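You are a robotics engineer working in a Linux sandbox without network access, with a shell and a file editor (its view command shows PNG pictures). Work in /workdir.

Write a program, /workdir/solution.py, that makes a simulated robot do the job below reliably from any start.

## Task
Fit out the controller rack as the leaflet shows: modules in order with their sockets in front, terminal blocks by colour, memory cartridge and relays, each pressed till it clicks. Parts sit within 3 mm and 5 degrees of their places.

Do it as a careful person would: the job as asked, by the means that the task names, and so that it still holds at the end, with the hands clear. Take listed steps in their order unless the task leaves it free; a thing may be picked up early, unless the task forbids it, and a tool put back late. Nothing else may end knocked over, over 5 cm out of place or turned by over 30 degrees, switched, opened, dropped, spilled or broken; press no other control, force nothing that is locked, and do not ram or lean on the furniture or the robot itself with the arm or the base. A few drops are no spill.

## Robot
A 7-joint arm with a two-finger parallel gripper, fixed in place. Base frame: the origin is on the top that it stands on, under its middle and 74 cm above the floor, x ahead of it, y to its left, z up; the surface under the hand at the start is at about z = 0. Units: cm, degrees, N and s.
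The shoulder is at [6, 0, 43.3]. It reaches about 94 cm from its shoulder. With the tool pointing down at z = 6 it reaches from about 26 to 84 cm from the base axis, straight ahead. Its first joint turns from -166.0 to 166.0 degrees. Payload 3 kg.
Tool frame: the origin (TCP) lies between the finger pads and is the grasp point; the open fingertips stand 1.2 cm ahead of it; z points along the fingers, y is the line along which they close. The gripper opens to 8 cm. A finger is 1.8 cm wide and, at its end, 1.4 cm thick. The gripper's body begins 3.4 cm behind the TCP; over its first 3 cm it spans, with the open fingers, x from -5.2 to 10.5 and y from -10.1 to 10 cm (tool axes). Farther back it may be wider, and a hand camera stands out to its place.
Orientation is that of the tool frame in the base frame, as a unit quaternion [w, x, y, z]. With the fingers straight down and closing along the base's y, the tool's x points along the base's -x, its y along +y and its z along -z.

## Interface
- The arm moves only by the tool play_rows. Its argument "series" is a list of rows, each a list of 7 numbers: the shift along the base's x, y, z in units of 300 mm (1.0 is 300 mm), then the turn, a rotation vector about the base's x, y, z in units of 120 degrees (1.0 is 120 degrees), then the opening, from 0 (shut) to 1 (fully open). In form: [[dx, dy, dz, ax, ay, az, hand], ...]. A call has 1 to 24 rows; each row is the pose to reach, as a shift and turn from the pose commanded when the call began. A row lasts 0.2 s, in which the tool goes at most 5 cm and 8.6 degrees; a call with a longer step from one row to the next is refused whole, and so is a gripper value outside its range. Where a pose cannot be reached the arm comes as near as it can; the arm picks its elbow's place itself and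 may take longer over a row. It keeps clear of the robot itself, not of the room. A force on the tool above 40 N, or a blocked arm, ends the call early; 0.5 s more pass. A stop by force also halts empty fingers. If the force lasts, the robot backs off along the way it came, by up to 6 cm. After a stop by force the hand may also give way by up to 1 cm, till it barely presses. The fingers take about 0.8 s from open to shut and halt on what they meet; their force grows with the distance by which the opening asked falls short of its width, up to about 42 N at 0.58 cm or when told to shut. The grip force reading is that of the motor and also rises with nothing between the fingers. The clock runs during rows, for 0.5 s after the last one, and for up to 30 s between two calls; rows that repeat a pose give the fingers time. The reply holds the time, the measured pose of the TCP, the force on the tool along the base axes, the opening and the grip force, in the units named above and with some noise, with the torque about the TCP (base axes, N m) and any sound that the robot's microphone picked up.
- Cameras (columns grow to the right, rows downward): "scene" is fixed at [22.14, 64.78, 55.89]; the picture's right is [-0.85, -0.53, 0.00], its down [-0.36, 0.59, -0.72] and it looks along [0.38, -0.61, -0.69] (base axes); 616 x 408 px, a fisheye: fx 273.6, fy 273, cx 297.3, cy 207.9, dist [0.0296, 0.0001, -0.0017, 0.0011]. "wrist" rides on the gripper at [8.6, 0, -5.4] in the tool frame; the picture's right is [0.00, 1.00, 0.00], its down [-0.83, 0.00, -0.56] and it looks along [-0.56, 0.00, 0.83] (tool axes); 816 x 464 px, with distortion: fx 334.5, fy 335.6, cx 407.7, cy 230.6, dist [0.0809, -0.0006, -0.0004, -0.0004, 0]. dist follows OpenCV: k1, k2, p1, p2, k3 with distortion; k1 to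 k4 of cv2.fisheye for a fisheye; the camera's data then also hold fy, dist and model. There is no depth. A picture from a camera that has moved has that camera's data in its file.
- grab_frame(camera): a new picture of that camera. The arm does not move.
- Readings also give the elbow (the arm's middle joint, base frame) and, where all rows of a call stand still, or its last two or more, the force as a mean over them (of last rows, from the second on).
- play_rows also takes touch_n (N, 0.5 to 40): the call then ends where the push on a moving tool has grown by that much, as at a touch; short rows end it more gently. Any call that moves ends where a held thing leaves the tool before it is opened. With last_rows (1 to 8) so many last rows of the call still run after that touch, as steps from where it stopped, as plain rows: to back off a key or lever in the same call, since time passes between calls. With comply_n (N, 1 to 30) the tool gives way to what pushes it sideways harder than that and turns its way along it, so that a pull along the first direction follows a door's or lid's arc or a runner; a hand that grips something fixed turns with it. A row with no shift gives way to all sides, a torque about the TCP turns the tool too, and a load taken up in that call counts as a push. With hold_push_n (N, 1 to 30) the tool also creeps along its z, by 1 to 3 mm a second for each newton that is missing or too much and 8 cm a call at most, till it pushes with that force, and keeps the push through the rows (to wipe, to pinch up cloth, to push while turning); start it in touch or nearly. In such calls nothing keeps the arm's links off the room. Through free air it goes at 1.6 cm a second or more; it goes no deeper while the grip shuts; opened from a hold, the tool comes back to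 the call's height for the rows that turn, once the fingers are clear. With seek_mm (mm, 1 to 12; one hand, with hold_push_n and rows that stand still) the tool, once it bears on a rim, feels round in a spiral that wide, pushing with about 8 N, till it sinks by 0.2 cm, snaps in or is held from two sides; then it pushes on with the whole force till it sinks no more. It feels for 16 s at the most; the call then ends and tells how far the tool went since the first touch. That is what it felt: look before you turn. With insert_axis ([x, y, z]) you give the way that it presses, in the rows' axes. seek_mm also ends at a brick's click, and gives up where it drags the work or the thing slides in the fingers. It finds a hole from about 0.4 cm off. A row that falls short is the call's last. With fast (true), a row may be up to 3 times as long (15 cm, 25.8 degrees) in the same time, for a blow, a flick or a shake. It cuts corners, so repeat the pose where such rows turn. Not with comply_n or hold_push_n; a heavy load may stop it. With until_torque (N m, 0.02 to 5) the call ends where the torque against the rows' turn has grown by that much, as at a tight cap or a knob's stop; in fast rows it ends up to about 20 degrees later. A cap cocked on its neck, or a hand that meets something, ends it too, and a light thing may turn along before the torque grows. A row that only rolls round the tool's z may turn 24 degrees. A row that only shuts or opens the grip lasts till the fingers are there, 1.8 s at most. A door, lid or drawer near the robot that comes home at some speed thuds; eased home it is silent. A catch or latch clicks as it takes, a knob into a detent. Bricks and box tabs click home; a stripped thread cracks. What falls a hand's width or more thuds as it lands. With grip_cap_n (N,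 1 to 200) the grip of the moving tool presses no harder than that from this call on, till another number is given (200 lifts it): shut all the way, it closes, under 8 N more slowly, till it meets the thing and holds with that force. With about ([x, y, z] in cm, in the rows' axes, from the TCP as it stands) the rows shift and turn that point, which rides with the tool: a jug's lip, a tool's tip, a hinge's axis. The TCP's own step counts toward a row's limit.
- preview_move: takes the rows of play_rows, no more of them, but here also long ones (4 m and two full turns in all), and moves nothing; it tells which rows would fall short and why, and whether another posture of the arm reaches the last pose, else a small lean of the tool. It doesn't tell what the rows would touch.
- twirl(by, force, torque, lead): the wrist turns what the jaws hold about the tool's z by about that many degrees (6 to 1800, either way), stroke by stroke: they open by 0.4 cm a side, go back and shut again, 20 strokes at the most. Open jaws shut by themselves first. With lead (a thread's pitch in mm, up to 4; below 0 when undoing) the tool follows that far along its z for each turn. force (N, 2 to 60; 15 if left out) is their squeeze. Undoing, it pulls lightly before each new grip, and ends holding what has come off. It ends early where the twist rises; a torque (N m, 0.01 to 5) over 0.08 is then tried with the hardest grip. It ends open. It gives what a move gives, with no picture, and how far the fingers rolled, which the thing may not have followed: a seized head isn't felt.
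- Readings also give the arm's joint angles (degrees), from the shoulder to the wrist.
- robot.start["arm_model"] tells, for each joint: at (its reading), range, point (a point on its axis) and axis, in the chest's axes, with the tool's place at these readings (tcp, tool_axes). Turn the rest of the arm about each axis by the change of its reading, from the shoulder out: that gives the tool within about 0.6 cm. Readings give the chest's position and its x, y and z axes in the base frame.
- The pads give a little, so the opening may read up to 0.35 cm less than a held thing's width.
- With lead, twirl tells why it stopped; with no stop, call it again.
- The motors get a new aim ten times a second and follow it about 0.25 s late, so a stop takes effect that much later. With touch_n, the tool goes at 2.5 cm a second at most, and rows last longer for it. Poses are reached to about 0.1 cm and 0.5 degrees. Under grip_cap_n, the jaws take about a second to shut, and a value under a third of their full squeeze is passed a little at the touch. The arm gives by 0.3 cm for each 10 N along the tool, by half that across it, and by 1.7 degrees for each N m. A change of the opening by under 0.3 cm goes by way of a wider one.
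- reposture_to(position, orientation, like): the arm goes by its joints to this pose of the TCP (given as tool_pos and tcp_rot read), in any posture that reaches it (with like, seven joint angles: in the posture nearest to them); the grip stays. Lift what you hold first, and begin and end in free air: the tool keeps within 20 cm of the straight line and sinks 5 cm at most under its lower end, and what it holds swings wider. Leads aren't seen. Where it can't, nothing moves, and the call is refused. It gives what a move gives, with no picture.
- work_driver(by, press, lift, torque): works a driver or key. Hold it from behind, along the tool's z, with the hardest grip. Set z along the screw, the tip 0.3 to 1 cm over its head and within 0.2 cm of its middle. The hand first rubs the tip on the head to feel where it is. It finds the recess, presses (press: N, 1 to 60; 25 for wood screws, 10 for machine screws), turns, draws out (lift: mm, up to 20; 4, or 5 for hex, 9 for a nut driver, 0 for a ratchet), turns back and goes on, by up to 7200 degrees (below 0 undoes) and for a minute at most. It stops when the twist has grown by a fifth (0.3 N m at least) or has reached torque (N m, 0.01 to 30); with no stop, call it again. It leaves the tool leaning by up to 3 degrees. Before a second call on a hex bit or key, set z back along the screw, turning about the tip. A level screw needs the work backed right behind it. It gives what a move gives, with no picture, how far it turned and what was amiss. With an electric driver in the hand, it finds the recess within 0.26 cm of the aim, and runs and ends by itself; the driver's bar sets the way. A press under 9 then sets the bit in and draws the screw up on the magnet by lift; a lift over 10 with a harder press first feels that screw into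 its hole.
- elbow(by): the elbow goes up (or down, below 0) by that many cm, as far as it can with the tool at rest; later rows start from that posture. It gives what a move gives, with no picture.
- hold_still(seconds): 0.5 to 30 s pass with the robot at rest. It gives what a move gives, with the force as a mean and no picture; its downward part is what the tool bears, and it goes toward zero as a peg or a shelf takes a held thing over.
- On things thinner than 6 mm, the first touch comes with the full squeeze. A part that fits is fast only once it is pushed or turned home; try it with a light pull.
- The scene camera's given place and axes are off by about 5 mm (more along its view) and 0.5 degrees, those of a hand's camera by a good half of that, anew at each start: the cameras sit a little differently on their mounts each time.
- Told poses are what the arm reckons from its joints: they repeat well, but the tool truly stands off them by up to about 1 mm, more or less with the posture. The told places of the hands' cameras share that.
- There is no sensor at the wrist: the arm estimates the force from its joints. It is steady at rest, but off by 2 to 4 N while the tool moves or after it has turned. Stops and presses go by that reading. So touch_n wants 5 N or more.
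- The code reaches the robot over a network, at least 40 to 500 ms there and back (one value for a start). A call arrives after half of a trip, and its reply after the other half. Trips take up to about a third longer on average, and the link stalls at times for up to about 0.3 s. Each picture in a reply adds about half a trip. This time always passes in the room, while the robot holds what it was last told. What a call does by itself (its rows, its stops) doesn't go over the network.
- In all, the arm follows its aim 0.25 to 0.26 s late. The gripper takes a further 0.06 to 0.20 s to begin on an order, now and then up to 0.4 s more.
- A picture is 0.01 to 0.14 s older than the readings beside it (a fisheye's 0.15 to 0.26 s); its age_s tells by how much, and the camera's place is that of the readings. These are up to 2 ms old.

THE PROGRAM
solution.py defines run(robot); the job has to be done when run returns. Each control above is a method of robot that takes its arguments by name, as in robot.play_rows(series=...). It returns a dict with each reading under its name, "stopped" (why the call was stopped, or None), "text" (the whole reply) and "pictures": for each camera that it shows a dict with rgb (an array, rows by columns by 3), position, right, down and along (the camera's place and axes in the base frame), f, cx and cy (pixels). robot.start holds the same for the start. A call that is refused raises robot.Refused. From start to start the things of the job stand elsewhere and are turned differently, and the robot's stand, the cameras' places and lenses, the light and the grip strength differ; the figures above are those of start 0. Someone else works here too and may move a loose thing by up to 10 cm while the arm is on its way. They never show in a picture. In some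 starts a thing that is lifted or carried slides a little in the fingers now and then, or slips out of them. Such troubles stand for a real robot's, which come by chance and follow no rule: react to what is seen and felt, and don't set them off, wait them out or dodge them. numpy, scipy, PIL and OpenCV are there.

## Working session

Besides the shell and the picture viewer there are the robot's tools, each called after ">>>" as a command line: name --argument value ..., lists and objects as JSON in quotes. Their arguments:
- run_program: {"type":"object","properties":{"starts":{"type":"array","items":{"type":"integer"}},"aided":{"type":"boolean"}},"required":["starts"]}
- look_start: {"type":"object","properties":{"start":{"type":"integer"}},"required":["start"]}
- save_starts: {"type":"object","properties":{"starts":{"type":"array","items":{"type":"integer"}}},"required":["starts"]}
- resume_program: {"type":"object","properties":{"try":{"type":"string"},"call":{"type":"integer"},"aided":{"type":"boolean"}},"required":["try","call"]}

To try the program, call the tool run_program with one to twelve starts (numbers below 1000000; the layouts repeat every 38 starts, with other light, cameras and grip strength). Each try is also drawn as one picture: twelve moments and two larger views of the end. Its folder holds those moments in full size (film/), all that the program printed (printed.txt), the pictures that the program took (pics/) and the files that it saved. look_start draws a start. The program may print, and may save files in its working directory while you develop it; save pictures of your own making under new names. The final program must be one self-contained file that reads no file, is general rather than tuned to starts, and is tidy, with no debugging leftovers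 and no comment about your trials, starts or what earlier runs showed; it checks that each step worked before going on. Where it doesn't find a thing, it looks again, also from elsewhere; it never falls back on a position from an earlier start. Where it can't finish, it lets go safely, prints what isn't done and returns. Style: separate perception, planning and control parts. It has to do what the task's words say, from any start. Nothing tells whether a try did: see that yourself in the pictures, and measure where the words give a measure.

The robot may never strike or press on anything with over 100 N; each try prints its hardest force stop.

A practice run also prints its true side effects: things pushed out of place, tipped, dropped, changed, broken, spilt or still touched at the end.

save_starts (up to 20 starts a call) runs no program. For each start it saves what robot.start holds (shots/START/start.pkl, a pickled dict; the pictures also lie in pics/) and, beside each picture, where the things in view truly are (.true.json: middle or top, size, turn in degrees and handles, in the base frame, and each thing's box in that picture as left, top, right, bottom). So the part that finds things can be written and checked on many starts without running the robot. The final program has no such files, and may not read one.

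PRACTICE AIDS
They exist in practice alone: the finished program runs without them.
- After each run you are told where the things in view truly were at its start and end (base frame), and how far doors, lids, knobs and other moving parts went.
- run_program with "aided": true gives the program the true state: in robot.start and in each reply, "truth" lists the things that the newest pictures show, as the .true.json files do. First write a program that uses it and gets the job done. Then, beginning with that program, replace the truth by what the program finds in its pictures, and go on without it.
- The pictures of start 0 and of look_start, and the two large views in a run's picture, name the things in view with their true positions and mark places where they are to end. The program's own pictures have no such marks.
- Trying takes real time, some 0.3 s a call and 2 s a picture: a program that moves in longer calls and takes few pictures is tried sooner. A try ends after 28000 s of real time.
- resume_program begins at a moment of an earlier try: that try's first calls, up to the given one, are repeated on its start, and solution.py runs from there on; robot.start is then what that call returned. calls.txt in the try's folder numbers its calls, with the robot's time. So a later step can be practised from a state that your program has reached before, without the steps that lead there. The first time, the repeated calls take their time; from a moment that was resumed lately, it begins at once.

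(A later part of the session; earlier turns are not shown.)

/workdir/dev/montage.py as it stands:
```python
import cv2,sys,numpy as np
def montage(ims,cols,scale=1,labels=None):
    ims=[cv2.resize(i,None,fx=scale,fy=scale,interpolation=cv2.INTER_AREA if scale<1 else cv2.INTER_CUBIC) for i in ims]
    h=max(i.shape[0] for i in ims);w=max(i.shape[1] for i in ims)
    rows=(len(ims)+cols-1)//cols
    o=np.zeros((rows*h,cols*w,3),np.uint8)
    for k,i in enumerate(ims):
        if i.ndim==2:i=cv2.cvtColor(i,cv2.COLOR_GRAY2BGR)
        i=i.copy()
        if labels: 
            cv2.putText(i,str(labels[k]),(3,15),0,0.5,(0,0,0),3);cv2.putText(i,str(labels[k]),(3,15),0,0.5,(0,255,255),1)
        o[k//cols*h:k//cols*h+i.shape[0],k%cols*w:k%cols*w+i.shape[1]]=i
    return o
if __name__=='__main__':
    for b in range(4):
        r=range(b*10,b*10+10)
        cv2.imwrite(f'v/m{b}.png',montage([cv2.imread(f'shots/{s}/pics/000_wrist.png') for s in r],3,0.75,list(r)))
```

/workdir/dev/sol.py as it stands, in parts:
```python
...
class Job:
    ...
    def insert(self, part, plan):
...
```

>>> run_program --starts '[1024,1025,1026,1027,1028,1029,1030,1031,1032,1033,1034,1035]'

```text
start 1024: the program ran to its end; ended at 444 s after 266 calls; force stops 0; side effects: none; picture: runs/024_start1024/film.png
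truly, at the start (base frame, cm): power supply module middle [22.7, 27.8, 3.1], turned -147.0 degrees; processor module middle [81.9, 36.2, 3.1], turned 159.0 degrees; input module middle [31.2, 26.4, 3.1], turned -175.0 degrees; output module middle [70.8, 26.2, 3.1], turned 130.0 degrees; red terminal block middle [57.6, 52.4, 1.3], turned -153.0 degrees; blue terminal block middle [64.8, 42.5, 1.3], turned -159.0 degrees; green terminal block middle [32.3, 40.8, 1.3], turned -154.0 degrees; yellow terminal block middle [25.6, 38.4, 1.3], turned 33.0 degrees; relay middle [37.2, 25.0, 2.1], turned -31.0 degrees; leaflet middle [52.4, 7.4, 13.3], turned 172.0 degrees
truly, at the end (base frame, cm): power supply module middle [60.4, 36.0, 4.5], turned -180.0 degrees; processor module middle [57.0, 36.0, 4.5], turned -180.0 degrees; input module middle [53.6, 36.0, 4.5], turned -180.0 degrees; output module middle [50.2, 36.0, 4.5], turned 180.0 degrees; safety module middle [46.8, 36.0, 4.5], turned 180.0 degrees; red terminal block middle [60.4, 37.6, 8.2], turned -180.0 degrees; blue terminal block middle [53.6, 37.6, 8.2], turned -180.0 degrees; green terminal block middle [50.2, 37.6, 8.2], turned 180.0 degrees; yellow terminal block middle [46.8, 37.6, 8.2], turned 0.0 degrees; memory cartridge middle [57.0, 37.6, 8.2], turned 180.0 degrees; relay middle [43.1, 36.0, 3.5], turned -180.0 degrees; relay middle [38.8, 36.0, 3.5], turned 0.0 degrees; leaflet middle [52.4, 7.4, 13.3], turned 172.0 degrees
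The processor module slipped out of the fingers.
All parts are fitted.

start 1025: the program ran to its end; ended at 414 s after 226 calls; force stops 0; side effects: none; picture: runs/024_start1025/film.png
truly, at the start (base frame, cm): power supply module middle [33.2, 22.2, 3.1], turned 76.0 degrees; processor module middle [35.2, 77.4, 3.1], turned -68.0 degrees; input module middle [33.4, 30.0, 3.1], turned -85.0 degrees; output module middle [27.6, 71.0, 3.1], turned -90.0 degrees; safety module middle [33.6, 64.3, 3.1], turned -93.0 degrees; green terminal block middle [20.8, 33.3, 1.3], turned -91.0 degrees; yellow terminal block middle [27.1, 19.7, 1.3], turned -89.0 degrees; memory cartridge middle [34.2, 47.4, 1.4], turned 165.0 degrees; relay middle [38.5, 51.4, 2.1], turned 3.0 degrees; relay middle [39.0, 42.9, 2.1], turned -50.0 degrees; leaflet middle [55.8, 49.0, 13.3], turned -98.0 degrees
truly, at the end (base frame, cm): power supply module middle [24.0, 60.4, 4.5], turned -90.0 degrees; processor module middle [24.0, 57.0, 4.5], turned -90.0 degrees; input module middle [24.0, 53.6, 4.5], turned -90.0 degrees; output module middle [24.0, 50.2, 4.5], turned -90.0 degrees; safety module middle [24.0, 46.8, 4.5], turned -90.0 degrees; red terminal block middle [22.4, 60.4, 8.2], turned -90.0 degrees; blue terminal block middle [22.4, 53.6, 8.2], turned -90.0 degrees; green terminal block middle [22.4, 50.2, 8.2], turned -90.0 degrees; yellow terminal block middle [22.4, 46.8, 8.2], turned -90.0 degrees; memory cartridge middle [22.4, 57.1, 8.3], turned 90.0 degrees; relay middle [24.0, 43.0, 3.5], turned -90.0 degrees; relay middle [24.0, 38.8, 3.5], turned -90.0 degrees; leaflet middle [55.8, 49.0, 13.3], turned -98.0 degrees
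All parts are fitted.

start 1026: the program ran to its end; ended at 439 s after 268 calls; force stops 0; side effects: none; picture: runs/024_start1026/film.png
truly, at the start (base frame, cm): power supply module middle [33.7, 21.7, 3.1], turned -116.0 degrees; processor module middle [41.8, 75.9, 3.1], turned -126.0 degrees; input module middle [30.3, 32.1, 3.1], turned -104.0 degrees; output module middle [28.8, 71.0, 3.1], turned -108.0 degrees; safety module middle [33.6, 63.7, 3.1], turned -68.0 degrees; red terminal block middle [14.9, 63.6, 1.3], turned -77.0 degrees; blue terminal block middle [10.3, 70.3, 1.3], turned -64.0 degrees; green terminal block middle [9.7, 40.3, 1.3], turned -76.0 degrees; yellow terminal block middle [15.5, 34.2, 1.3], turned -70.0 degrees; memory cartridge middle [33.1, 54.8, 1.4], turned 14.0 degrees; relay middle [31.6, 45.9, 2.1], turned -95.0 degrees; relay middle [36.4, 43.8, 2.1], turned -101.0 degrees
truly, at the end (base frame, cm): power supply module middle [24.0, 60.4, 4.5], turned -90.0 degrees; processor module middle [24.0, 57.0, 4.5], turned -90.0 degrees; input module middle [24.0, 53.6, 4.5], turned -90.0 degrees; output module middle [24.0, 50.2, 4.5], turned -90.0 degrees; safety module middle [24.0, 46.8, 4.5], turned -90.0 degrees; red terminal block middle [22.4, 60.4, 8.2], turned -90.0 degrees; blue terminal block middle [22.4, 53.6, 8.2], turned -90.0 degrees; green terminal block middle [22.4, 50.2, 8.2], turned -90.0 degrees; yellow terminal block middle [22.4, 46.8, 8.2], turned -90.0 degrees; memory cartridge middle [22.4, 57.1, 8.2], turned 90.0 degrees; relay middle [24.0, 43.0, 3.5], turned 90.0 degrees; relay middle [24.0, 38.8, 3.5], turned -90.0 degrees; leaflet middle [53.8, 46.0, 13.3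], turned -81.0 degrees
The red terminal block slipped out of the fingers.
All parts are fitted.

start 1027: the program ran to its end; ended at 446 s after 274 calls; force stops 0; side effects: none; picture: runs/024_start1027/film.png
truly, at the start (base frame, cm): power supply module middle [22.7, 15.4, 3.1], turned -123.0 degrees; processor module middle [18.3, 77.0, 3.1], turned -70.0 degrees; input module middle [24.2, 27.3, 3.1], turned -112.0 degrees; output module middle [27.5, 67.7, 3.1], turned -82.0 degrees; safety module middle [27.4, 58.3, 3.1], turned -19.0 degrees; red terminal block middle [8.2, 63.4, 1.3], turned -85.0 degrees; blue terminal block middle [13.3, 64.6, 1.3], turned 49.0 degrees; green terminal block middle [15.2, 24.6, 1.3], turned -92.0 degrees; yellow terminal block middle [10.4, 23.6, 1.3], turned -88.0 degrees; memory cartridge middle [30.2, 49.7, 1.4], turned 79.0 degrees; relay middle [25.4, 43.9, 2.1], turned -101.0 degrees; relay middle [26.3, 33.1, 2.1], turned -57.0 degrees
truly, at the end (base frame, cm): power supply module middle [19.0, 55.4, 4.5], turned -90.0 degrees; processor module middle [19.0, 52.0, 4.5], turned -90.0 degrees; input module middle [19.0, 48.6, 4.5], turned -90.0 degrees; output module middle [19.0, 45.2, 4.5], turned -90.0 degrees; safety module middle [19.0, 41.8, 4.5], turned -90.0 degrees; red terminal block middle [17.4, 55.4, 8.2], turned -90.0 degrees; blue terminal block middle [17.4, 48.6, 8.2], turned 91.0 degrees; green terminal block middle [17.4, 45.3, 8.2], turned -90.0 degrees; yellow terminal block middle [17.4, 41.8, 8.2], turned -90.0 degrees; memory cartridge middle [17.4, 52.1, 8.3], turned -90.0 degrees; relay middle [19.0, 38.1, 3.5], turned 90.0 degrees; relay middle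 [19.0, 33.8, 3.5], turned -90.0 degrees; leaflet middle [43.1, 56.5, 13.3], turned -90.0 degrees
The memory cartridge slipped out of the fingers.
All parts are fitted.

start 1028: the program ran to its end; ended at 616 s after 309 calls; force stops 0; side effects: none; picture: runs/024_start1028/film.png
truly, at the start (base frame, cm): power supply module middle [13.0, 29.8, 3.1], turned -173.0 degrees; processor module middle [76.0, 32.6, 3.1], turned -164.0 degrees; input module middle [25.5, 17.1, 3.1], turned -178.0 degrees; output module middle [64.8, 19.9, 3.1], turned -168.0 degrees; safety module middle [56.8, 21.6, 3.1], turned -89.0 degrees; red terminal block middle [65.5, 42.8, 1.3], turned 170.0 degrees; blue terminal block middle [61.6, 41.2, 1.3], turned -86.0 degrees; green terminal block middle [24.7, 35.2, 1.3], turned 98.0 degrees; yellow terminal block middle [25.6, 42.8, 1.3], turned -154.0 degrees; memory cartridge middle [46.4, 16.9, 1.4], turned -61.0 degrees; relay middle [32.7, 24.1, 2.1], turned -172.0 degrees; relay middle [37.8, 21.7, 2.1], turned 7.0 degrees; leaflet middle [51.7, 3.5, 13.3], turned -178.0 degrees
truly, at the end (base frame, cm): power supply module middle [55.4, 31.0, 4.5], turned 180.0 degrees; processor module middle [52.0, 31.0, 4.5], turned 180.0 degrees; input module middle [48.6, 31.0, 4.5], turned 180.0 degrees; output module middle [45.2, 31.0, 4.5], turned 180.0 degrees; safety module middle [41.8, 31.0, 4.5], turned 180.0 degrees; red terminal block middle [55.5, 32.6, 8.2], turned 180.0 degrees; blue terminal block middle [48.6, 32.6, 8.2], turned 0.0 degrees; green terminal block middle [45.2, 32.6, 8.2], turned 0.0 degrees; yellow terminal block middle [41.8, 32.6, 8.2], turned 180.0 degrees; memory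 cartridge middle [52.1, 32.6, 8.3], turned -180.0 degrees; relay middle [38.0, 31.0, 3.5], turned 0.0 degrees; relay middle [33.8, 31.0, 3.5], turned 0.0 degrees; leaflet middle [51.7, 3.5, 13.3], turned -178.0 degrees
The processor module slipped out of the fingers.
The blue terminal block slipped out of the fingers.
All parts are fitted.

start 1029: the program ran to its end; ended at 394 s after 249 calls; force stops 0; side effects: none; picture: runs/024_start1029/film.png
truly, at the start (base frame, cm): power supply module middle [18.9, 32.0, 3.1], turned -160.0 degrees; processor module middle [72.9, 21.7, 3.1], turned 19.0 degrees; input module middle [26.5, 31.4, 3.1], turned 147.0 degrees; output module middle [65.4, 28.6, 3.1], turned 157.0 degrees; safety module middle [64.4, 21.8, 3.1], turned 83.0 degrees; red terminal block middle [58.8, 49.1, 1.3], turned 10.0 degrees; blue terminal block middle [76.7, 36.5, 1.3], turned -161.0 degrees; green terminal block middle [40.2, 29.1, 1.3], turned -179.0 degrees; yellow terminal block middle [19.9, 37.9, 1.3], turned -172.0 degrees; memory cartridge middle [56.6, 25.5, 1.4], turned -144.0 degrees; relay middle [52.6, 20.3, 2.1], turned -169.0 degrees; relay middle [34.3, 26.0, 2.1], turned 158.0 degrees; leaflet middle [46.8, 6.3, 13.3], turned 177.0 degrees
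truly, at the end (base frame, cm): power supply module middle [60.4, 36.0, 4.5], turned -180.0 degrees; processor module middle [57.1, 36.0, 4.6], turned -180.0 degrees; input module middle [53.7, 36.0, 4.6], turned 180.0 degrees; output module middle [50.3, 36.0, 4.6], turned -180.0 degrees; safety module middle [46.8, 36.0, 4.6], turned -180.0 degrees; red terminal block middle [60.4, 37.6, 8.2], turned 0.0 degrees; blue terminal block middle [53.7, 37.6, 8.2], turned 0.0 degrees; green terminal block middle [50.4, 37.7, 8.2], turned -180.0 degrees; yellow terminal block middle [46.9, 37.7, 8.2], turned -180.0 degrees; memory cartridge middle [57.2, 37.6, 8.3], turned 180.0 degrees; relay middle [43.0, 36.0, 3.5], turned 0.0 degrees; relay middle [38.8, 36.0, 3.5], turned 0.0 degrees; leaflet middle [46.8, 6.3, 13.3], turned 177.0 degrees
All parts are fitted.

start 1030: the program ran to its end; ended at 466 s after 255 calls; force stops 0; side effects: none; picture: runs/024_start1030/film.png
truly, at the start (base frame, cm): power supply module middle [12.4, -20.7, 3.1], turned -96.0 degrees; processor module middle [74.0, -25.5, 3.1], turned 124.0 degrees; input module middle [27.8, -17.7, 3.1], turned 162.0 degrees; output module middle [68.4, -17.0, 3.1], turned 177.0 degrees; safety module middle [55.4, -28.2, 3.1], turned 175.0 degrees; red terminal block middle [62.1, -3.1, 1.3], turned -171.0 degrees; blue terminal block middle [66.9, -1.3, 1.3], turned 150.0 degrees; green terminal block middle [28.7, -7.0, 1.3], turned -159.0 degrees; yellow terminal block middle [22.0, -6.2, 1.3], turned -168.0 degrees; memory cartridge middle [42.3, -28.0, 1.4], turned -176.0 degrees; relay middle [37.0, -22.8, 2.1], turned -152.0 degrees; relay middle [37.3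, -29.2, 2.1], turned -13.0 degrees; leaflet middle [49.4, -45.3, 13.3], turned 172.0 degrees
truly, at the end (base frame, cm): power supply module middle [55.4, -14.0, 4.5], turned -180.0 degrees; processor module middle [52.0, -14.0, 4.5], turned 180.0 degrees; input module middle [48.6, -14.0, 4.5], turned 180.0 degrees; output module middle [45.2, -14.0, 4.5], turned -180.0 degrees; safety module middle [41.8, -14.0, 4.5], turned 180.0 degrees; red terminal block middle [55.4, -12.4, 8.2], turned -180.0 degrees; blue terminal block middle [48.6, -12.4, 8.2], turned 180.0 degrees; green terminal block middle [45.2, -12.4, 8.2], turned 180.0 degrees; yellow terminal block middle [41.8, -12.4, 8.2], turned -179.0 degrees; memory cartridge middle [52.1, -12.4, 8.2], turned -180.0 degrees; relay middle [33.8, -14.0, 3.5], turned -180.0 degrees; relay middle [38.0, -14.0, 3.5], turned -180.0 degrees; leaflet middle [49.4, -45.3, 13.3], turned 172.0 degrees
All parts are fitted.

start 1031: the program ran to its end; ended at 517 s after 272 calls; force stops 0; side effects: none; picture: runs/024_start1031/film.png
truly, at the start (base frame, cm): power supply module middle [23.2, 15.4, 3.1], turned -83.0 degrees; processor module middle [33.2, 61.1, 3.1], turned -78.0 degrees; input module middle [23.0, 21.9, 3.1], turned -113.0 degrees; output module middle [24.6, 58.7, 3.1], turned -121.0 degrees; safety module middle [28.0, 41.1, 3.1], turned 73.0 degrees; red terminal block middle [2.6, 47.1, 1.3], turned 24.0 degrees; blue terminal block middle [14.5, 65.4, 1.3], turned -104.0 degrees; green terminal block middle [9.4, 27.3, 1.3], turned -95.0 degrees; yellow terminal block middle [17.9, 8.5, 1.3], turned -109.0 degrees; memory cartridge middle [27.3, 52.5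, 1.4], turned 131.0 degrees; relay middle [25.4, 34.8, 2.1], turned -94.0 degrees; relay middle [29.3, 29.9, 2.1], turned 127.0 degrees; leaflet middle [45.5, 27.2, 13.3], turned -95.0 degrees
truly, at the end (base frame, cm): power supply module middle [19.0, 50.4, 4.5], turned -90.0 degrees; processor module middle [19.0, 47.0, 4.5], turned -90.0 degrees; input module middle [19.0, 43.6, 4.5], turned -90.0 degrees; output module middle [19.0, 40.2, 4.5], turned -90.0 degrees; safety module middle [19.0, 36.8, 4.5], turned -90.0 degrees; red terminal block middle [17.4, 50.4, 8.2], turned 90.0 degrees; blue terminal block middle [17.4, 43.6, 8.2], turned -90.0 degrees; green terminal block middle [17.4, 40.2, 8.2], turned -90.0 degrees; yellow terminal block middle [17.4, 36.8, 8.2], turned -91.0 degrees; memory cartridge middle [17.4, 47.1, 8.2], turned 90.0 degrees; relay middle [19.0, 28.8, 3.5], turned -90.0 degrees; relay middle [19.0, 33.0, 3.5], turned -90.0 degrees; leaflet middle [45.5, 27.2, 13.3], turned -95.0 degrees
The input module slipped out of the fingers.
All parts are fitted.

start 1032: the program ran to its end; ended at 364 s after 229 calls; force stops 0; side effects: none; picture: runs/024_start1032/film.png
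truly, at the start (base frame, cm): power supply module middle [28.2, -10.1, 3.1], turned 147.0 degrees; processor module middle [75.6, 28.2, 3.1], turned -150.0 degrees; input module middle [37.1, -5.7, 3.1], turned -148.0 degrees; output module middle [73.7, 16.0, 3.1], turned -103.0 degrees; safety module middle [60.6, 4.6, 3.1], turned -170.0 degrees; red terminal block middle [48.2, 31.8, 1.3], turned -164.0 degrees; blue terminal block middle [63.9, 28.0, 1.3], turned 18.0 degrees; green terminal block middle [26.2, 7.1, 1.3], turned 51.0 degrees; yellow terminal block middle [45.8, -2.9, 1.3], turned -133.0 degrees; memory cartridge middle [63.5, 13.0, 1.4], turned -22.0 degrees; relay middle [53.3, 1.1, 2.1], turned -147.0 degrees; relay middle [54.6, -5.2, 2.1], turned -133.0 degrees
truly, at the end (base frame, cm): power supply module middle [56.2, 22.2, 4.5], turned -135.0 degrees; processor module middle [53.7, 19.8, 4.5], turned -135.0 degrees; input module middle [51.3, 17.4, 4.5], turned -135.0 degrees; output module middle [49.0, 15.0, 4.5], turned -135.0 degrees; safety module middle [46.5, 12.6, 4.5], turned -135.0 degrees; red terminal block middle [55.1, 23.4, 8.2], turned -135.0 degrees; blue terminal block middle [50.2, 18.6, 8.2], turned -135.0 degrees; green terminal block middle [47.9, 16.2, 8.2], turned 45.0 degrees; yellow terminal block middle [45.4, 13.7, 8.2], turned -135.0 degrees; memory cartridge middle [52.7, 21.0, 8.3], turned -135.0 degrees; relay middle [43.9, 9.9, 3.5], turned -135.0 degrees; relay middle [40.9, 6.9, 3.5], turned 45.0 degrees; leaflet middle [79.4, 0.6, 13.3], turned -134.0 degrees
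All parts are fitted.

start 1033: the program ran to its end; ended at 428 s after 220 calls; force stops 0; side effects: none; picture: runs/024_start1033/film.png
truly, at the start (base frame, cm): power supply module middle [39.8, -10.0, 3.1], turned -153.0 degrees; processor module middle [80.3, 28.3, 3.1], turned -121.0 degrees; input module middle [48.0, -6.5, 3.1], turned -113.0 degrees; output module middle [71.6, 27.1, 3.1], turned -118.0 degrees; safety module middle [69.7, 19.9, 3.1], turned 37.0 degrees; red terminal block middle [58.3, 32.8, 1.3], turned -137.0 degrees; blue terminal block middle [60.3, 39.7, 1.3], turned -142.0 degrees; green terminal block middle [46.9, 4.3, 1.3], turned -111.0 degrees; yellow terminal block middle [42.7, -0.3, 1.3], turned -125.0 degrees; memory cartridge middle [60.9, 12.5, 1.4], turned 100.0 degrees; relay middle [51.1, 8.0, 2.1], turned -139.0 degrees; relay middle [54.6, 4.0, 2.1], turned 72.0 degrees
truly, at the end (base frame, cm): power supply module middle [59.7, 25.8, 4.5], turned -135.0 degrees; processor module middle [57.3, 23.3, 4.5], turned -135.0 degrees; input module middle [54.9, 20.9, 4.5], turned -135.0 degrees; output module middle [52.5, 18.5, 4.5], turned -135.0 degrees; safety module middle [50.1, 16.1, 4.5], turned -135.0 degrees; red terminal block middle [58.6, 26.9, 8.2], turned -135.0 degrees; blue terminal block middle [53.8, 22.1, 8.2], turned 45.0 degrees; green terminal block middle [51.3, 19.7, 8.2], turned -135.0 degrees; yellow terminal block middle [48.9, 17.3, 8.2], turned -135.0 degrees; memory cartridge middle [56.2, 24.5, 8.2], turned -135.0 degrees; relay middle [47.4, 13.5, 3.5], turned -135.0 degrees; relay middle [44.4, 10.5, 3.5], turned -135.0 degrees; leaflet middle [79.4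, 4.8, 13.3], turned -136.0 degrees
All parts are fitted.

start 1034: the program ran to its end; ended at 398 s after 235 calls; force stops 0; side effects: none; picture: runs/024_start1034/film.png
truly, at the start (base frame, cm): power supply module middle [29.8, 25.1, 3.1], turned -81.0 degrees; processor module middle [16.8, 78.9, 3.1], turned -116.0 degrees; input module middle [16.6, 31.4, 3.1], turned -75.0 degrees; output module middle [19.5, 70.0, 3.1], turned 13.0 degrees; safety module middle [27.8, 67.2, 3.1], turned 76.0 degrees; red terminal block middle [8.9, 67.7, 1.3], turned -73.0 degrees; green terminal block middle [23.0, 40.3, 1.3], turned -90.0 degrees; yellow terminal block middle [19.7, 23.3, 1.3], turned -21.0 degrees; memory cartridge middle [24.5, 53.7, 1.4], turned -113.0 degrees; relay middle [20.5, 44.8, 2.1], turned -82.0 degrees; relay middle [22.9, 31.8, 2.1], turned 102.0 degrees; leaflet middle [45.0, 53.6, 13.3], turned -83.0 degrees
truly, at the end (base frame, cm): power supply module middle [14.0, 60.4, 4.5], turned -90.0 degrees; processor module middle [14.0, 57.0, 4.5], turned -90.0 degrees; input module middle [14.0, 53.6, 4.5], turned -90.0 degrees; output module middle [14.0, 50.2, 4.5], turned -90.0 degrees; safety module middle [14.0, 46.8, 4.5], turned -90.0 degrees; red terminal block middle [12.4, 60.4, 8.2], turned -90.0 degrees; blue terminal block middle [12.4, 53.6, 8.2], turned -90.0 degrees; green terminal block middle [12.4, 50.3, 8.2], turned -90.0 degrees; yellow terminal block middle [12.4, 46.9, 8.2], turned 90.0 degrees; memory cartridge middle [12.4, 57.0, 8.2], turned -90.0 degrees; relay middle [14.0, 43.0, 3.5], turned -90.0 degrees; relay middle [14.0, 38.8, 3.5], turned 90.0 degrees; leaflet middle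 [45.0, 53.6, 13.3], turned -83.0 degrees
All parts are fitted.

start 1035: the program ran to its end; ended at 363 s after 224 calls; force stops 0; side effects: none; picture: runs/024_start1035/film.png
truly, at the start (base frame, cm): power supply module middle [46.4, -7.4, 3.1], turned -134.0 degrees; processor module middle [80.2, 26.5, 3.1], turned -108.0 degrees; input module middle [39.0, -1.6, 3.1], turned -115.0 degrees; output module middle [72.1, 20.7, 3.1], turned -126.0 degrees; safety module middle [67.0, 13.5, 3.1], turned -173.0 degrees; red terminal block middle [66.2, 35.7, 1.3], turned -108.0 degrees; blue terminal block middle [53.0, 40.4, 1.3], turned -147.0 degrees; green terminal block middle [28.3, 14.8, 1.3], turned -158.0 degrees; yellow terminal block middle [31.7, 9.0, 1.3], turned -106.0 degrees; memory cartridge middle [50.9, 8.4, 1.4], turned -150.0 degrees; relay middle [61.6, 6.3, 2.1], turned -138.0 degrees; relay middle [54.3, 0.5, 2.1], turned -110.0 degrees
truly, at the end (base frame, cm): power supply module middle [59.7, 25.8, 4.5], turned -135.0 degrees; processor module middle [57.3, 23.4, 4.5], turned -135.0 degrees; input module middle [54.9, 21.0, 4.5], turned -135.0 degrees; output module middle [52.5, 18.6, 4.5], turned -135.0 degrees; safety module middle [50.1, 16.2, 4.5], turned -135.0 degrees; red terminal block middle [58.6, 26.9, 8.2], turned -135.0 degrees; blue terminal block middle [53.8, 22.1, 8.2], turned -135.0 degrees; green terminal block middle [51.3, 19.7, 8.2], turned -135.0 degrees; yellow terminal block middle [48.9, 17.3, 8.2], turned -135.0 degrees; memory cartridge middle [56.2, 24.5, 8.2], turned -135.0 degrees; relay middle [44.4, 10.5, 3.5], turned -135.0 degrees; relay middle [47.4, 13.5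, 3.5], turned 45.0 degrees; leaflet middle [66.8, -10.1, 13.3], turned -140.0 degrees
All parts are fitted.
```

```bash
cd /workdir && python3 - <<'E'
import sys,glob,cv2;sys.path.insert(0,'dev')
from montage import montage
I=[];N=[]
for s in (1029,1024,1026,1027,1028,1031):
    f=sorted(glob.glob(f'runs/024_start{s}/pics/*wrist.png'))[-1]
    I.append(cv2.imread(f)[20:420,170:650]);N.append(str(s))
cv2.imwrite('v/a.png',montage(I,3,1,N))
E
```

```text
(no output)
```

View /workdir/v/a.png

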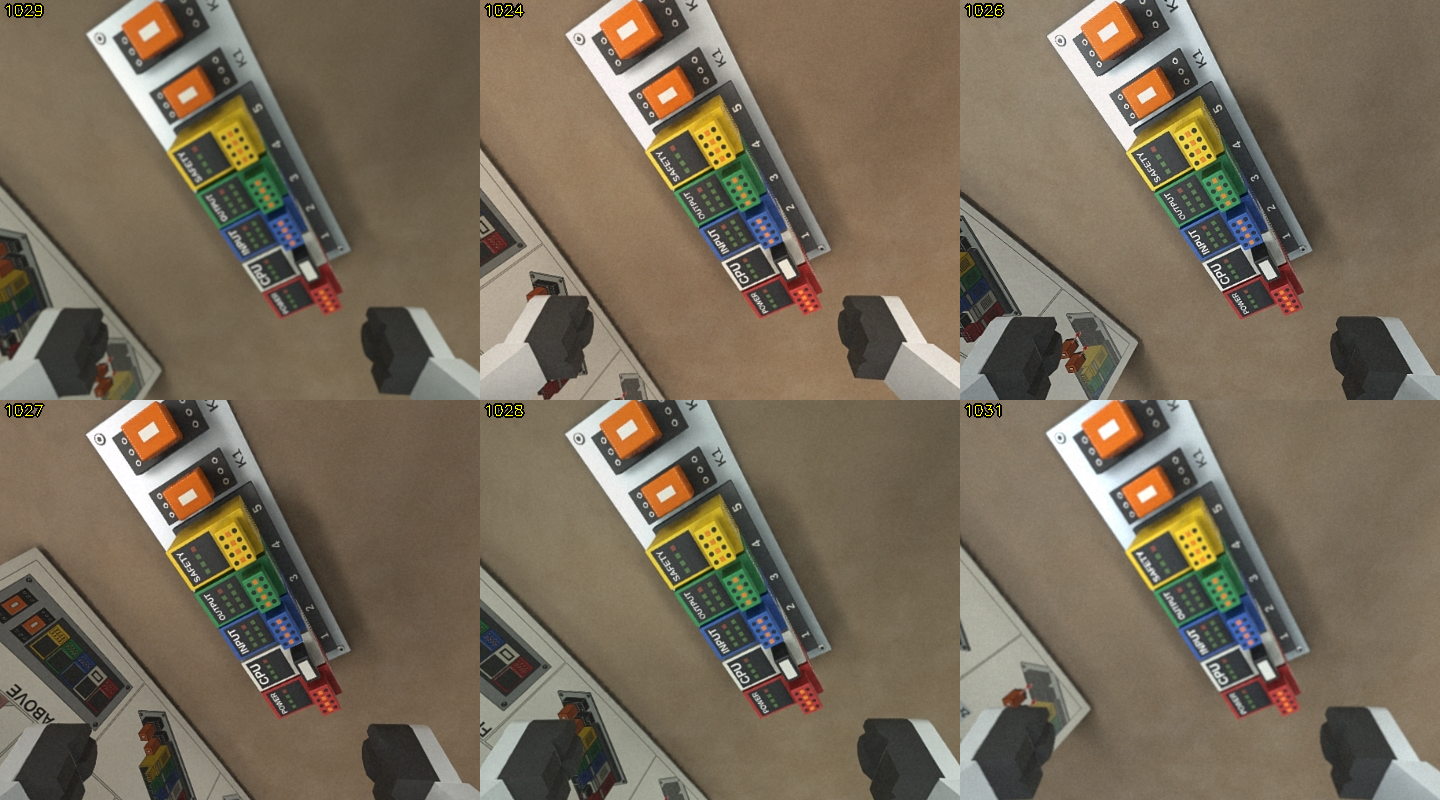

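>>> run_program --starts '[1036,1037]'

```text
start 1036: the program ran to its end; ended at 721 s after 336 calls; force stops 0; side effects: none; picture: runs/025_start1036/film.png
truly, at the start (base frame, cm): power supply module middle [28.3, 20.3, 3.1], turned -61.0 degrees; processor module middle [30.5, 78.3, 3.1], turned -82.0 degrees; input module middle [39.3, 33.8, 3.1], turned 0.0 degrees; output module middle [34.4, 56.2, 3.1], turned -113.0 degrees; safety module middle [38.2, 63.5, 3.1], turned -58.0 degrees; red terminal block middle [24.9, 71.2, 1.3], turned -127.0 degrees; blue terminal block middle [14.0, 65.9, 1.3], turned -123.0 degrees; green terminal block middle [11.4, 30.6, 1.3], turned -7.0 degrees; yellow terminal block middle [20.7, 21.2, 1.3], turned -117.0 degrees; memory cartridge middle [30.8, 40.1, 1.4], turned -99.0 degrees; relay middle [41.7, 50.4, 2.1], turned -93.0 degrees; relay middle [38.0, 40.3, 2.1], turned -110.0 degrees
truly, at the end (base frame, cm): power supply module middle [24.0, 60.4, 4.5], turned -90.0 degrees; processor module middle [24.0, 57.0, 4.5], turned -90.0 degrees; input module middle [24.0, 53.6, 4.5], turned -90.0 degrees; output module middle [24.0, 50.2, 4.5], turned -90.0 degrees; safety module middle [24.0, 46.8, 4.5], turned -90.0 degrees; red terminal block middle [22.4, 60.4, 8.2], turned 91.0 degrees; blue terminal block middle [22.4, 53.6, 8.2], turned 90.0 degrees; green terminal block middle [22.4, 50.2, 8.2], turned 90.0 degrees; yellow terminal block middle [22.4, 46.9, 8.2], turned -90.0 degrees; memory cartridge middle [22.4, 57.0, 8.2], turned -90.0 degrees; relay middle [24.0, 43.0, 3.5], turned -90.0 degrees; relay middle [24.0, 38.8, 3.5], turned 90.0 degrees; leaflet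 middle [56.2, 36.3, 13.3], turned -94.0 degrees
The green terminal block slipped out of the fingers.
The relay K1 slipped out of the fingers.
The relay K2 slipped out of the fingers.
All parts are fitted.

start 1037: the program ran to its end; ended at 402 s after 248 calls; force stops 0; side effects: none; picture: runs/025_start1037/film.png
truly, at the start (base frame, cm): power supply module middle [24.7, 29.2, 3.1], turned -157.0 degrees; processor module middle [75.3, 22.1, 3.1], turned 178.0 degrees; input module middle [31.8, 28.8, 3.1], turned -172.0 degrees; output module middle [69.6, 26.4, 3.1], turned -168.0 degrees; safety module middle [61.0, 27.6, 3.1], turned 122.0 degrees; red terminal block middle [60.1, 49.9, 1.3], turned 145.0 degrees; blue terminal block middle [79.4, 33.1, 1.3], turned -64.0 degrees; green terminal block middle [28.0, 40.7, 1.3], turned -151.0 degrees; yellow terminal block middle [34.0, 37.1, 1.3], turned 147.0 degrees; memory cartridge middle [53.7, 26.3, 1.4], turned 12.0 degrees; relay middle [42.3, 26.4, 2.1], turned 77.0 degrees; relay middle [47.5, 25.7, 2.1], turned -153.0 degrees; leaflet middle [49.7, 9.5, 13.3], turned 173.0 degrees
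truly, at the end (base frame, cm): power supply module middle [60.4, 36.0, 4.5], turned 180.0 degrees; processor module middle [57.0, 36.0, 4.5], turned 180.0 degrees; input module middle [53.6, 36.0, 4.5], turned -180.0 degrees; output module middle [50.2, 36.0, 4.5], turned -180.0 degrees; safety module middle [46.8, 36.0, 4.5], turned 180.0 degrees; red terminal block middle [60.5, 37.6, 8.2], turned -180.0 degrees; blue terminal block middle [53.6, 37.7, 8.2], turned 180.0 degrees; green terminal block middle [50.2, 37.6, 8.2], turned 180.0 degrees; yellow terminal block middle [46.8, 37.6, 8.2], turned 180.0 degrees; memory cartridge middle [57.1, 37.6, 8.3], turned 180.0 degrees; relay middle [43.0, 36.0, 3.5], turned 180.0 degrees; relay middle [38.9, 36.0, 3.5], turned 180.0 degrees; leaflet middle [49.7, 9.5, 13.3], turned 173.0 degrees
The input module slipped out of the fingers.
All parts are fitted.
```

```bash
cd /workdir && cmp solution.py dev/solution_final1.py && cmp solution.py runs/024_start1029/solution.py && echo same; cat runs/02[45]*/printed.txt | sort | uniq -c; tail -20 solution.py
```

```text
same
     14 All parts are fitted.
      1 The blue terminal block slipped out of the fingers.
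      1 The green terminal block slipped out of the fingers.
      2 The input module slipped out of the fingers.
      1 The memory cartridge slipped out of the fingers.
      2 The processor module slipped out of the fingers.
      1 The red terminal block slipped out of the fingers.
      1 The relay K1 slipped out of the fingers.
      1 The relay K2 slipped out of the fingers.
                raise Stuck(f"could not fit the {part.name}")
            fits[part] += 1
            self.fit(part)
        self.inspect()


def run(robot):
    job = Job(robot)
    try:
        job.carry_out()
    except (Stuck, robot.Refused) as reason:
        job.let_go()
        print(f"Stopped: {reason}.")
    left = [part.name for part in job.scene.parts if not part.seated]
    if left:
        print(f"Not fitted: {', '.join(left)}.")
    elif job.unlatched() > 0:
        print("All parts are in place, but one came loose and was not heard to click again.")
    else:
        print("All parts are fitted.")
```

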